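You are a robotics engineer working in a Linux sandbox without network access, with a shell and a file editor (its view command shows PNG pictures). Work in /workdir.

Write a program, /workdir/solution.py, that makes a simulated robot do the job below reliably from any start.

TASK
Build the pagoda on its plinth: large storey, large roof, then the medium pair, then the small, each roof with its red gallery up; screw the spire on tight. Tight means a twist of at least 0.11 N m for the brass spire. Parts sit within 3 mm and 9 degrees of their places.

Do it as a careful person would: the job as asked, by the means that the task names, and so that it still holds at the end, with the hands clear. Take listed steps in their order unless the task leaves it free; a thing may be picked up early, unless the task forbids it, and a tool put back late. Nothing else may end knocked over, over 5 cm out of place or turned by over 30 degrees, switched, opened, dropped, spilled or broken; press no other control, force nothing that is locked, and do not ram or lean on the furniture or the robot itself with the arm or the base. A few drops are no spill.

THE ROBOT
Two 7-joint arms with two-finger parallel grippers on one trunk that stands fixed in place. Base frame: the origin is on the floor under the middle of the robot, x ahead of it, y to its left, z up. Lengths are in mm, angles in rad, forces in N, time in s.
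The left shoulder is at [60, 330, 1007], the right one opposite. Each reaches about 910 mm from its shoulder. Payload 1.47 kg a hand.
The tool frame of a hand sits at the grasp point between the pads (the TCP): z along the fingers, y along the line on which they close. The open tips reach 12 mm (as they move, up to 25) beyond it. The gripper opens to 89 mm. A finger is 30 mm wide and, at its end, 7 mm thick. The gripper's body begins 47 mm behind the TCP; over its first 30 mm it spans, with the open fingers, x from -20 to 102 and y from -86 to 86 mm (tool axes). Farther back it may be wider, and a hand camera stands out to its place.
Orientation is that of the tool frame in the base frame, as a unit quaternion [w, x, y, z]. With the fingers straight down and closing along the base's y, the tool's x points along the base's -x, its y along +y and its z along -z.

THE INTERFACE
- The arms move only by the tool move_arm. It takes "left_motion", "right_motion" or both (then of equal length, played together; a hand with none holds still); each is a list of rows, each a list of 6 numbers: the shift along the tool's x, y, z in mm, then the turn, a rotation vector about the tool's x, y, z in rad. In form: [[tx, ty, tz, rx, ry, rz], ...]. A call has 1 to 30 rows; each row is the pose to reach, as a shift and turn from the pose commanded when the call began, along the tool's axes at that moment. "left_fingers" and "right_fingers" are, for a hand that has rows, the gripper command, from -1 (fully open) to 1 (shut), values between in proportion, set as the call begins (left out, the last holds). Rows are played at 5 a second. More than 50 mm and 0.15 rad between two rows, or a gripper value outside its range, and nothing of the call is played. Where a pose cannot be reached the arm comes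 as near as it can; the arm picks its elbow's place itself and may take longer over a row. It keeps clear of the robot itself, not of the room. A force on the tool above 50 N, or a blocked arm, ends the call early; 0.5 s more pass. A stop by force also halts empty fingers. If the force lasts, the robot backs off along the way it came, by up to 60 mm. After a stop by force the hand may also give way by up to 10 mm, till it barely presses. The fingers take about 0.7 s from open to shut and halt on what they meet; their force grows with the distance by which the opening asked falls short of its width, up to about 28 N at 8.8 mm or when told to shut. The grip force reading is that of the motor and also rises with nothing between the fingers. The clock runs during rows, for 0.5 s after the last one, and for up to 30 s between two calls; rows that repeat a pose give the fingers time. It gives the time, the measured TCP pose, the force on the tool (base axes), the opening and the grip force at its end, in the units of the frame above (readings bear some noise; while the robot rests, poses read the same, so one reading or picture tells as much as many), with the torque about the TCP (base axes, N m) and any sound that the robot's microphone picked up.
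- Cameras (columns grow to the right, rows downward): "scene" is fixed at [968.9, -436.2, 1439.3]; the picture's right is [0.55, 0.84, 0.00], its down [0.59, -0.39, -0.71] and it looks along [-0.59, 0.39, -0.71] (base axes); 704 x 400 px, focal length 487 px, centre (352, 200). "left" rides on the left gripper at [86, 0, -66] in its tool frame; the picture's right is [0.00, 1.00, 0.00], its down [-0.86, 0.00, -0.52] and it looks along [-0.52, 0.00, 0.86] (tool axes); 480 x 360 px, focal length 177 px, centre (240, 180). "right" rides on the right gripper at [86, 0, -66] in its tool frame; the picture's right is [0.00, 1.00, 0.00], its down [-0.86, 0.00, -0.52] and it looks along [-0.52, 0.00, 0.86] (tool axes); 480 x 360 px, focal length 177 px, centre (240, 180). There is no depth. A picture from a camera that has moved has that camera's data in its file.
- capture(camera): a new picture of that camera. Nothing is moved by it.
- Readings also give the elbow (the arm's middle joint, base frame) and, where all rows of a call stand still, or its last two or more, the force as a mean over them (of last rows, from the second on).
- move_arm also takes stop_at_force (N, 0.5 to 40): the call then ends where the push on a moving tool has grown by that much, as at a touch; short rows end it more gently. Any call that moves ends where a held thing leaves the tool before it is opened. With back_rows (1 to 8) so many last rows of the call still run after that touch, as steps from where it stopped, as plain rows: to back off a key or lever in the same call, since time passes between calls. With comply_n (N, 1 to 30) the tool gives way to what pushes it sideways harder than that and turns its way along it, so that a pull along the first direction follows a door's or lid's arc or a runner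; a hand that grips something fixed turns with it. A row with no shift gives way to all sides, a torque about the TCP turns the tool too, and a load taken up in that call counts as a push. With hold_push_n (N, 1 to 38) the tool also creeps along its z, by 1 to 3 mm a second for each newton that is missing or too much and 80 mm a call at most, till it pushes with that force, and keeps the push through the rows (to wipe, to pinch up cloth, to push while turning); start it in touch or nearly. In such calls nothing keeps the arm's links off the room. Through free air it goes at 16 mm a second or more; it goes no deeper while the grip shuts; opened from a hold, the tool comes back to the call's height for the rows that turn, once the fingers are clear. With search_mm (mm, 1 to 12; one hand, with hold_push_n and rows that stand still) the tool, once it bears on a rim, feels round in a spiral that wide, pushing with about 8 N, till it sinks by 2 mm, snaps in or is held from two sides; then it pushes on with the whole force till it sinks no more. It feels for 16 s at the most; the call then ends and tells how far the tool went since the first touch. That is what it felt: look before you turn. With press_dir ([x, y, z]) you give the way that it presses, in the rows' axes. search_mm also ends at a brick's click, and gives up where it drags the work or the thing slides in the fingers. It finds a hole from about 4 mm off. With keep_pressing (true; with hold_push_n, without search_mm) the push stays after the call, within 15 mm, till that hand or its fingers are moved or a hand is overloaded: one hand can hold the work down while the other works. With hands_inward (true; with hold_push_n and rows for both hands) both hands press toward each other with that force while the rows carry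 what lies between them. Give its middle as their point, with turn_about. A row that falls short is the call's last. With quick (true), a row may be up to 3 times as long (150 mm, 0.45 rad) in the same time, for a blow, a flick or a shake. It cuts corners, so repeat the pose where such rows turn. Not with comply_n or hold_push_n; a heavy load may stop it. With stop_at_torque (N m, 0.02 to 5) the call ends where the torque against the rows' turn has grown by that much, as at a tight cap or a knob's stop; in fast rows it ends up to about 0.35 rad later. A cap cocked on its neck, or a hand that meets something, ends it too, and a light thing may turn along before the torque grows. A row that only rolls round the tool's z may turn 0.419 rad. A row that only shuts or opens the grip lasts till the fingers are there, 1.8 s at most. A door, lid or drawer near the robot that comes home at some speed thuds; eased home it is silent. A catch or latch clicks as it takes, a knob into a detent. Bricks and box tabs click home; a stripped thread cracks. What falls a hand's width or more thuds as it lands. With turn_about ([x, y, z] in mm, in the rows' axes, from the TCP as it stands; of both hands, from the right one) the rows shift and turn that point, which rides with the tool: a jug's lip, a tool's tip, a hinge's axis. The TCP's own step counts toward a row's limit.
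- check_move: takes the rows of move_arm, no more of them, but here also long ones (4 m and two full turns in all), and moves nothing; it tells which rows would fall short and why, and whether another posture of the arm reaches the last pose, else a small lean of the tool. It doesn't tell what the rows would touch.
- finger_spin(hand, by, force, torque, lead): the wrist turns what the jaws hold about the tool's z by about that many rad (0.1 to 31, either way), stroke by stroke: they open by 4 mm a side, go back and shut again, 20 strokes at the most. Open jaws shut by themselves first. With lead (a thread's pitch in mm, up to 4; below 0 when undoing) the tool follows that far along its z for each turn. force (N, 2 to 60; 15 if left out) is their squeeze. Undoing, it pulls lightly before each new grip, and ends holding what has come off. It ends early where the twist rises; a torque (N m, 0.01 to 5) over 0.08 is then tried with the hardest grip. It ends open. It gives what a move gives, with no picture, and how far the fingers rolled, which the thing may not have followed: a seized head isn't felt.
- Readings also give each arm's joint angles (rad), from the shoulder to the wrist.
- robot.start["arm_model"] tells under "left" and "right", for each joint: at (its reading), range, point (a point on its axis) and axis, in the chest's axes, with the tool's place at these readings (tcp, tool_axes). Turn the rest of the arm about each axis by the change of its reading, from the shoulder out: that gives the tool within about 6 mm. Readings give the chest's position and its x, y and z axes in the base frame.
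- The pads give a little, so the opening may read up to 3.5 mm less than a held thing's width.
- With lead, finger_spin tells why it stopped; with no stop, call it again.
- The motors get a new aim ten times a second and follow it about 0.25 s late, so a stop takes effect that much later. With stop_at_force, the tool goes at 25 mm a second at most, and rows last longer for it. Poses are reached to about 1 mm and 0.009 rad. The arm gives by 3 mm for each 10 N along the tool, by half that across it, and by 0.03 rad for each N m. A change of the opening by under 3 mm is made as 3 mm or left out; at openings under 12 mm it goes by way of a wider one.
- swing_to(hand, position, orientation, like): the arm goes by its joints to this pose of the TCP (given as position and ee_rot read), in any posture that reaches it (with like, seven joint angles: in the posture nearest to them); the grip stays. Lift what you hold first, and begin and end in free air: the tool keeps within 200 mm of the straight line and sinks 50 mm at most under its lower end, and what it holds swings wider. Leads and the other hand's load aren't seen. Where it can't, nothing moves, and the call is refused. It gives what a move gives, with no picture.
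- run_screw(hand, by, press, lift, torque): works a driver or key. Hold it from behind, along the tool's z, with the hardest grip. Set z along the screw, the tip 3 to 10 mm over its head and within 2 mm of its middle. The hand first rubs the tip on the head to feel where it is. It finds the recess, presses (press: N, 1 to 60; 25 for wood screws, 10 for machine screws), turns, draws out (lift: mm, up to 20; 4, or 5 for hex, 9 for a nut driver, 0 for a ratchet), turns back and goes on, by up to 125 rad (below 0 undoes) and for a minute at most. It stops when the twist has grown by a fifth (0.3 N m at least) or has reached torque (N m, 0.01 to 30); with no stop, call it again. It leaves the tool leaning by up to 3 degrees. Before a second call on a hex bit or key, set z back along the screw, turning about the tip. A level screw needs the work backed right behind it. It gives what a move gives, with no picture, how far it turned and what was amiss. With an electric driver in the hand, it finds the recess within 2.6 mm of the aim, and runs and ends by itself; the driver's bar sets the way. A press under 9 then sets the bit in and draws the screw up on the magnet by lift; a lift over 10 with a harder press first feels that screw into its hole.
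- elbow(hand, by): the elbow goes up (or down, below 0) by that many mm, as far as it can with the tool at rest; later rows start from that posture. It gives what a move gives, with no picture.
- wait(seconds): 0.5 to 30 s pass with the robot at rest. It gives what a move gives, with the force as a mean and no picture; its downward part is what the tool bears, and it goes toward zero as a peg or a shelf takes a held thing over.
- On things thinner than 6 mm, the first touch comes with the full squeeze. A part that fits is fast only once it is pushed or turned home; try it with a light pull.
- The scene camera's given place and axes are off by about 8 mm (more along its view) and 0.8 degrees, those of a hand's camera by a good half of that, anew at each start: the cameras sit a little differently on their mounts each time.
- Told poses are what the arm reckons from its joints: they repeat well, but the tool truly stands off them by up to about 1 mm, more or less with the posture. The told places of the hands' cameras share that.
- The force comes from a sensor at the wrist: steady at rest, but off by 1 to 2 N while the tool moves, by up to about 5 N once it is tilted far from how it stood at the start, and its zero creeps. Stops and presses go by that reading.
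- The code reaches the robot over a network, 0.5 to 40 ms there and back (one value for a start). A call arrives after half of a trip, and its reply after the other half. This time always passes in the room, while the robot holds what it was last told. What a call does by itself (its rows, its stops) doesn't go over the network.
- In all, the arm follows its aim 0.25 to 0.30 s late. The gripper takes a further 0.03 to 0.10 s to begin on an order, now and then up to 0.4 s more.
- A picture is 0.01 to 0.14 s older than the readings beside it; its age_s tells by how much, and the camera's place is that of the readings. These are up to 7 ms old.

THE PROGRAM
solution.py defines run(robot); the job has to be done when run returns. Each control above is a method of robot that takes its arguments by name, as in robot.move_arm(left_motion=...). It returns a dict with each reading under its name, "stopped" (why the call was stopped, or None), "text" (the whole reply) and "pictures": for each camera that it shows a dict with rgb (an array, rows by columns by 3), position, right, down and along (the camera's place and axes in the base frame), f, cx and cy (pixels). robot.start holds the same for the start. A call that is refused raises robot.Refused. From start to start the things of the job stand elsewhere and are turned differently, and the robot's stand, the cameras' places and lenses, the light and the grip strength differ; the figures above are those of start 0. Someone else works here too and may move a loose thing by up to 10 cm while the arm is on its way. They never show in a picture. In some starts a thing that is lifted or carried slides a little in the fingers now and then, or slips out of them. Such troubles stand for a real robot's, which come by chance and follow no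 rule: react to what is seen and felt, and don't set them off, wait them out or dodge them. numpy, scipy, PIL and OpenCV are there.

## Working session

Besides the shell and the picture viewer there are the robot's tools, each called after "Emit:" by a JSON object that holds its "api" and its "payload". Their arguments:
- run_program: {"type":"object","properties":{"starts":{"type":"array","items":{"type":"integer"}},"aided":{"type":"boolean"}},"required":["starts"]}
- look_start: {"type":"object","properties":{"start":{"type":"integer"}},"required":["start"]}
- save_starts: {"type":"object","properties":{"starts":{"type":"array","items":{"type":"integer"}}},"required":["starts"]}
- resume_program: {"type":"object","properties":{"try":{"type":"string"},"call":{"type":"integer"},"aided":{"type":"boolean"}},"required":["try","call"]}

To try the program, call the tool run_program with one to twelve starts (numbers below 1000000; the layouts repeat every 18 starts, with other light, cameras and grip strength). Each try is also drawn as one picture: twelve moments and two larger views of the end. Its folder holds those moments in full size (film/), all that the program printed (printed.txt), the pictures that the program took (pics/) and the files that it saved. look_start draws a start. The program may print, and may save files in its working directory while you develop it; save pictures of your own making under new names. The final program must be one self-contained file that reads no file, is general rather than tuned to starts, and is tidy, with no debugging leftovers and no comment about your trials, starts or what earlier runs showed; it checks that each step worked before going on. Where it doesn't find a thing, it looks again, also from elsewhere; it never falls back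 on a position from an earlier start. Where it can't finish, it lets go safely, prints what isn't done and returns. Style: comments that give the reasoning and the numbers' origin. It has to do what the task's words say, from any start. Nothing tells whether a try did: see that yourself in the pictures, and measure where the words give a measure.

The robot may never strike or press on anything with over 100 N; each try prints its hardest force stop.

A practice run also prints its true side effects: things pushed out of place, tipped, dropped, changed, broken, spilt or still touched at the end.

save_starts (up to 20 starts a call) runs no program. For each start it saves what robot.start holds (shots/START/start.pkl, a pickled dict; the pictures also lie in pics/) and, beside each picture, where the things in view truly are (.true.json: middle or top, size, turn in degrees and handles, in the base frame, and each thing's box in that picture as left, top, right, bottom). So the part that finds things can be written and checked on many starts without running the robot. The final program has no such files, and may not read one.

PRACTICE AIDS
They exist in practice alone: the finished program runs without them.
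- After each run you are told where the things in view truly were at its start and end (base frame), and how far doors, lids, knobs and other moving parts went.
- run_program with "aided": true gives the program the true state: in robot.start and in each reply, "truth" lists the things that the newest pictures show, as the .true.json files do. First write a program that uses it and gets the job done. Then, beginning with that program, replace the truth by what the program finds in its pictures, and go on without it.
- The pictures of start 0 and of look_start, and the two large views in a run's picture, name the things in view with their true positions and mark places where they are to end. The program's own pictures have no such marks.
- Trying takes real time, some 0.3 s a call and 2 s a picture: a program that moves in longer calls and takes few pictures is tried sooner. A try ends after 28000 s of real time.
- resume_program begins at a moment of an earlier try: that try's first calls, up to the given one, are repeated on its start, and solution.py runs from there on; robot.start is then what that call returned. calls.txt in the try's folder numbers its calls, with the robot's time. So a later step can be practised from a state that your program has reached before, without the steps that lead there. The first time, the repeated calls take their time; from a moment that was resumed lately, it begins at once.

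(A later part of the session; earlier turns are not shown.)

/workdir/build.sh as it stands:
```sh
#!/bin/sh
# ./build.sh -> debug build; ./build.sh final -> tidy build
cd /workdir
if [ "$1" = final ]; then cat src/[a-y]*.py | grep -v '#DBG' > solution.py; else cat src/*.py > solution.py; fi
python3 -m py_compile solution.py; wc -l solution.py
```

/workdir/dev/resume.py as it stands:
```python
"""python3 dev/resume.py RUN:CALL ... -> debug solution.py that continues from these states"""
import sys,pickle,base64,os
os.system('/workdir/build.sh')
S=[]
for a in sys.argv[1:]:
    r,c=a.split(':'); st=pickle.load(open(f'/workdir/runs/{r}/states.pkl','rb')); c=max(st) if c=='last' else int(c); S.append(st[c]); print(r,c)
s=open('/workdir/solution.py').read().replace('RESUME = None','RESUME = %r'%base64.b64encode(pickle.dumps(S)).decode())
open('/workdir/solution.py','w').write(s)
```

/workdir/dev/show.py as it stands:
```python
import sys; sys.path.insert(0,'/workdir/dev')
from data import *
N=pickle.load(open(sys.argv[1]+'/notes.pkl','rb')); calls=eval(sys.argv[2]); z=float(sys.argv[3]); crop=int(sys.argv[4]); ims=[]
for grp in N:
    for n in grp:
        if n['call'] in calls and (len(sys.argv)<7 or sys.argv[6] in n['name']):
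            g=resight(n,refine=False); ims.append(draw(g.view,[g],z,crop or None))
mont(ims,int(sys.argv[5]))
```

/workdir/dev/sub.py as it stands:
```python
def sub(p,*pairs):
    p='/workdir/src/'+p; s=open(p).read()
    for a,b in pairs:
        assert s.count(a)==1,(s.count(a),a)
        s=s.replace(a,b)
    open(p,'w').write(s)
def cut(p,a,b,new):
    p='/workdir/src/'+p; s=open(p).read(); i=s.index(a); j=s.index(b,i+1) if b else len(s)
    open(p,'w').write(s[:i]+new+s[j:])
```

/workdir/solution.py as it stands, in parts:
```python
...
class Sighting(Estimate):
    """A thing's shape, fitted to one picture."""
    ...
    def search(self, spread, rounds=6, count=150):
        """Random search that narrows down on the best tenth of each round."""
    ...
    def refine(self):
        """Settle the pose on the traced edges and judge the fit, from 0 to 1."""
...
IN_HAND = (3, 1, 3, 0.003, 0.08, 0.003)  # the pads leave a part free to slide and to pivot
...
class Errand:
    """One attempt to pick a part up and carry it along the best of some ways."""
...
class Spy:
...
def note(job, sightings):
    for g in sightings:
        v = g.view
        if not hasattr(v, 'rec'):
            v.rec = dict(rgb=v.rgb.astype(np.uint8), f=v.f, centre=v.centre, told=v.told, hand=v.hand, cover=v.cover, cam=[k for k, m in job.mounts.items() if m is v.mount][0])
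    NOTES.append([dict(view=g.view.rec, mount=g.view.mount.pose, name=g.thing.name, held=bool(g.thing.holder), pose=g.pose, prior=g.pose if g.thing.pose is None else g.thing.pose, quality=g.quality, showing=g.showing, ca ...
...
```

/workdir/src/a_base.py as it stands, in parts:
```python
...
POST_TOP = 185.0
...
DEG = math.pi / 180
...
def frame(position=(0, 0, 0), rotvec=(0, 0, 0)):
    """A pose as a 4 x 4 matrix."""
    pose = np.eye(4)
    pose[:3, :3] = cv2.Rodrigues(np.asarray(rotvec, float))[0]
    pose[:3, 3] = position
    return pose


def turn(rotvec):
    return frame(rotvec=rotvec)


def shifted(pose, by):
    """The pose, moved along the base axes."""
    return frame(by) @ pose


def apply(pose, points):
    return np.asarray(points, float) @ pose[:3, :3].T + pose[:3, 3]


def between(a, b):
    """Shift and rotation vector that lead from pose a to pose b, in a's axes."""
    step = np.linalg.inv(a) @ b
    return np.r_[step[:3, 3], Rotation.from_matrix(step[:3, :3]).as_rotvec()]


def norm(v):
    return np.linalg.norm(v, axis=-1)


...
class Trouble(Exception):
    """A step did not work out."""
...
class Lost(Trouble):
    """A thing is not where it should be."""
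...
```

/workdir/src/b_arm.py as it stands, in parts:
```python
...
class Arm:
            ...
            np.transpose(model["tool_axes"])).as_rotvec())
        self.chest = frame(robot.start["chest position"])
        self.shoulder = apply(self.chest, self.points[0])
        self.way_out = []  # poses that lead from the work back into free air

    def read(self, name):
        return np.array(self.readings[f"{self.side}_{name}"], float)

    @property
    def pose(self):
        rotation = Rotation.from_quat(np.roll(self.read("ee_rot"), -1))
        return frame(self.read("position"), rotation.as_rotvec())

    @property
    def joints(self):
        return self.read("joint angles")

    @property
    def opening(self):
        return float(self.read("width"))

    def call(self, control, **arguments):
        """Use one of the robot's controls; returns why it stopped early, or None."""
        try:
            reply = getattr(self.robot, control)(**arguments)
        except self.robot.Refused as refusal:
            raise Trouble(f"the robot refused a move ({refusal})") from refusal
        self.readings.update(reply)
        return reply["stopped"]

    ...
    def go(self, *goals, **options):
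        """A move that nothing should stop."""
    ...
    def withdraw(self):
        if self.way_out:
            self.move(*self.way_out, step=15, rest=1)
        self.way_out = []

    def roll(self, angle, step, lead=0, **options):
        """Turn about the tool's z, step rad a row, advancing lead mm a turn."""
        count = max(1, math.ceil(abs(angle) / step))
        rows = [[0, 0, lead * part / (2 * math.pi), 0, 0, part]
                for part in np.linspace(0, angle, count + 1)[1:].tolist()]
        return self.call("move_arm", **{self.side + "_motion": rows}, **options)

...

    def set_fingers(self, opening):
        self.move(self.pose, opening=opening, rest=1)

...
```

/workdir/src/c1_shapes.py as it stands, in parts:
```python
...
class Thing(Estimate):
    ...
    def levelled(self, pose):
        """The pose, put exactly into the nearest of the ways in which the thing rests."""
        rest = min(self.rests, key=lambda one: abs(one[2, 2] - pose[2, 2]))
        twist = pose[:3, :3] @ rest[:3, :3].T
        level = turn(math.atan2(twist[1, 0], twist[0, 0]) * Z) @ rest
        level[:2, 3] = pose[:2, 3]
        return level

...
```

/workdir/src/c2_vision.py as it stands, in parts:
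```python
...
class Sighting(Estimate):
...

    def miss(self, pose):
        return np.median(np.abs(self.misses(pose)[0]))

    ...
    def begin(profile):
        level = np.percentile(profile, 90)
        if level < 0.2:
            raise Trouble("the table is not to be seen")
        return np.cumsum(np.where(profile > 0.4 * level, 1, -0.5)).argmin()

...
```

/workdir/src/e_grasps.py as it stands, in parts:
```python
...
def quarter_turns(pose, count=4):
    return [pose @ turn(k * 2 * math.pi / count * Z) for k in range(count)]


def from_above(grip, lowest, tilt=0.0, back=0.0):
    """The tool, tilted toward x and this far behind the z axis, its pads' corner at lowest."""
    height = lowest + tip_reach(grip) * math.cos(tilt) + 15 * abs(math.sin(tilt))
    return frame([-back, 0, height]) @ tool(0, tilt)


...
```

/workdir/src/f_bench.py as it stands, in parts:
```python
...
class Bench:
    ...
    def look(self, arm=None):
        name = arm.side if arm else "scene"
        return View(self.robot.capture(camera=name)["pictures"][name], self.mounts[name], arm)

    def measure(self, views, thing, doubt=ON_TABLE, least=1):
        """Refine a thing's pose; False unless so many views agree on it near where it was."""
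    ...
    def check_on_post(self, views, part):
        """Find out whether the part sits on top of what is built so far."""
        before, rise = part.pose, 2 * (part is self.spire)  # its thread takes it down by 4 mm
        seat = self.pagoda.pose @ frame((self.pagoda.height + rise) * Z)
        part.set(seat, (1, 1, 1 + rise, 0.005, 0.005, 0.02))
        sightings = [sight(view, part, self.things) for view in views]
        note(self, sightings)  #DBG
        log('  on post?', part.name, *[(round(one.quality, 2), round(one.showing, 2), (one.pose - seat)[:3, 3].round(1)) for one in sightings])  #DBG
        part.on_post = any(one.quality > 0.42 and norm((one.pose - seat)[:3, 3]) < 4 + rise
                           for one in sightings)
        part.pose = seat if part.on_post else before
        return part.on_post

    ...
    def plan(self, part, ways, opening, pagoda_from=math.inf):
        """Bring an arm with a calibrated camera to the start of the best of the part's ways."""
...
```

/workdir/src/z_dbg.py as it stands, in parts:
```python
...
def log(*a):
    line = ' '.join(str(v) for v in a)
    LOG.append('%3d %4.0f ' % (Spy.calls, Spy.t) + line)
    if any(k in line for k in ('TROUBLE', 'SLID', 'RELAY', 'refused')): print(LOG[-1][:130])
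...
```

```bash
cd /workdir; tail -32 runs/016_start4/log.txt | cut -c1-330
```

```text
140  218   grip 40.0 27.7 off [ 0.24 -0.04 -0.41 -0.04  0.15  0.2 ]
142  222      > move_arm heard: thud | stopped in row 8 (left hand): the held thing left the tool; the commanded pose is now the measured one
142  222   give up 0.0 67 206
143  223 TROUBLE a move was stopped in row 8 (left hand): the held thing left the tool; the commanded pose is now the measured one
145  226   plan left 6 1.12 [ 0.23  0.83  0.83  0.82 -0.58  1.67 -2.51]
154  237   saw plinth [0.6  0.61 0.61 0.6 ] res [0.35 0.35 0.41 0.57] moved [0.8 1.  0.6] [ 0.  -0.3 -0.3] err [0.2 2.  0.1]
154  237   on post? medium roof (np.float64(0.32), 0.94, array([ -3.9,  -0.8, -15. ])) (np.float64(0.21), 0.8, array([ -2. , -13.2, -18.5])) (np.float64(0.28), 0.93, array([ -4.8,  -6.3, -13.1])) (np.float64(0.23), 0.96, array([ 10.9, -14. ,   7. ]))
154  237   find medium roof [0.86 0.39](array([748., -98.]), np.float64(-1.0)) small storey [0.99 0.25](array([ 524., -156.]), np.float64(1.0)) small roof [1.92 0.  ](array([533.,  54.]), np.float64(1.0)) spire [1.26 0.55](array([559., 168.]), np.float64(-0.2))
154  237 RELAY
155  237   spots [[642.0, -153.0], [669.0, 156.0], [621.0, -222.0]]
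155  237 TROUBLE the medium roof lies so that it can't be gripped
156  249   plan left 6 0.96 [ 0.28  0.79  0.68  0.83 -0.46  1.64 -2.55]
165  259   saw plinth [0.6  0.61 0.59 0.6 ] res [0.34 0.34 0.39 0.59] moved [-0.1  0.1  0.5] [ 0.  -0.2  0.1] err [0.3 2.  0. ]
165  259   on post? medium roof (np.float64(0.31), 0.95, array([ -5.5,  -0.8, -12.2])) (np.float64(0.23), 0.83, array([ -7.6, -15.2, -13.3])) (np.float64(0.22), 0.94, array([-7.9, -4.8, -4.3])) (np.float64(0.39), 0.81, array([ 10.1, -13.6, -32.4]))
165  259   find medium roof [0.76 0.35](array([748., -98.]), np.float64(-1.0)) small storey [1.   0.17](array([ 524., -156.]), np.float64(1.0)) small roof [1.91 0.07](array([533.,  54.]), np.float64(1.0)) spire [1.23 0.56](array([560., 169.]), np.float64(-0.2))
165  259 RELAY
166  259   spots [[642.0, -153.0], [669.0, 156.0], [621.0, -222.0]]
166  259 TROUBLE the medium roof lies so that it can't be gripped
167  271   plan left 31 1.35 [ 1.31  0.51 -0.97  1.4   0.42  1.45  0.96]
177  282   saw plinth [0.61 0.56 0.6  0.61] res [0.37 0.43 0.42 0.59] moved [0.4 0.1 0. ] [ 0.2 -0.1 -0.2] err [ 0.9  1.9 -0.5]
177  282   on post? medium roof (np.float64(0.38), 0.83, array([-8.4,  8.1,  4.9])) (np.float64(0.18), 0.92, array([-6.2, 10.9, -9.8])) (np.float64(0.22), 0.94, array([-15.5,   7.1,   7.7])) (np.float64(0.2), 0.95, array([ 6.4, -9.1, -5.5]))
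177  282   find medium roof [0.75 0.3 ](array([749., -99.]), np.float64(-1.0)) small storey [1.5  0.18](array([ 525., -155.]), np.float64(1.0)) small roof [1.98 0.  ](array([534.,  54.]), np.float64(1.0)) spire [0.94 0.06](array([560., 167.]), np.float64(-0.2))
177  282 RELAY
178  282   spots [[642.0, -153.0], [669.0, 156.0], [621.0, -222.0]]
178  282 TROUBLE the medium roof lies so that it can't be gripped
179  293   plan left 6 1.3 [ 0.73  0.73 -0.31  0.84  0.21  1.6  -2.81]
190  309   saw plinth [0.61 0.6  0.59 0.6 ] res [0.39 0.37 0.41 0.59] moved [-0.4 -0.2  0.8] [ 0.1 -0.2  0.1] err [0.3 1.9 0.3]
190  309   on post? medium roof (np.float64(0.3), 0.94, array([ -3.5,  -0.4, -13.2])) (np.float64(0.17), 0.86, array([-20.8,  -6.1, -16.7])) (np.float64(0.21), 0.94, array([-9.2, -5.7, -0.7])) (np.float64(0.17), 0.92, array([ 4.5, -8.7, -6.5]))
190  309   find medium roof [0.83 0.36](array([761., -94.]), np.float64(-0.7)) small storey [0.99 0.13](array([ 525., -156.]), np.float64(1.0)) small roof [1.94 0.  ](array([534.,  54.]), np.float64(1.0)) spire [1.18 0.46](array([561., 169.]), np.float64(-0.2))
190  309 RELAY
191  309   spots [[642.0, -153.0], [672.0, 156.0], [621.0, -222.0]]
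191  309 TROUBLE the medium roof lies so that it can't be gripped
```

View /workdir/runs/016_start4/film.png

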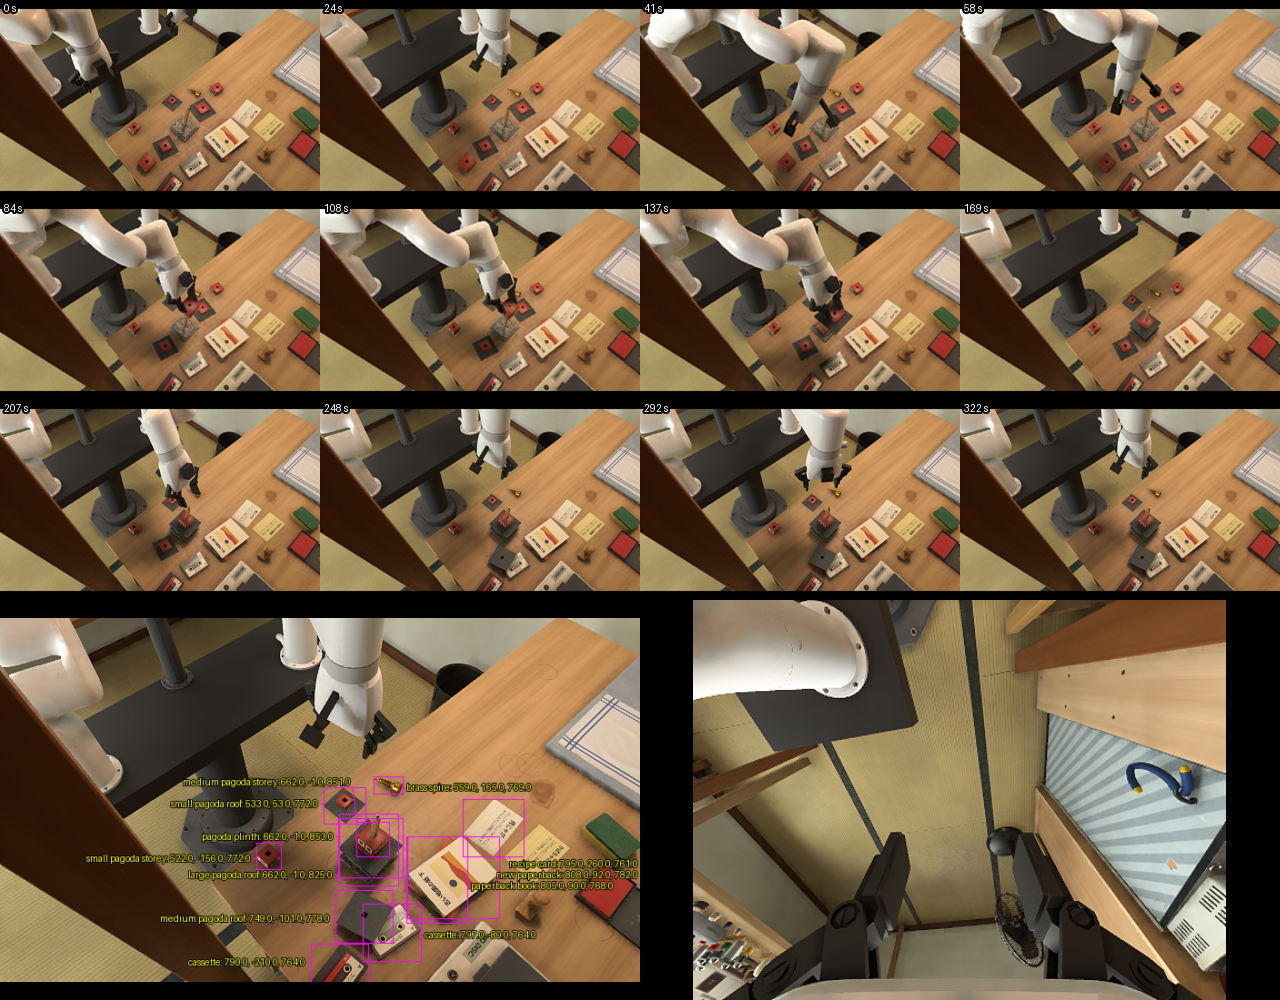

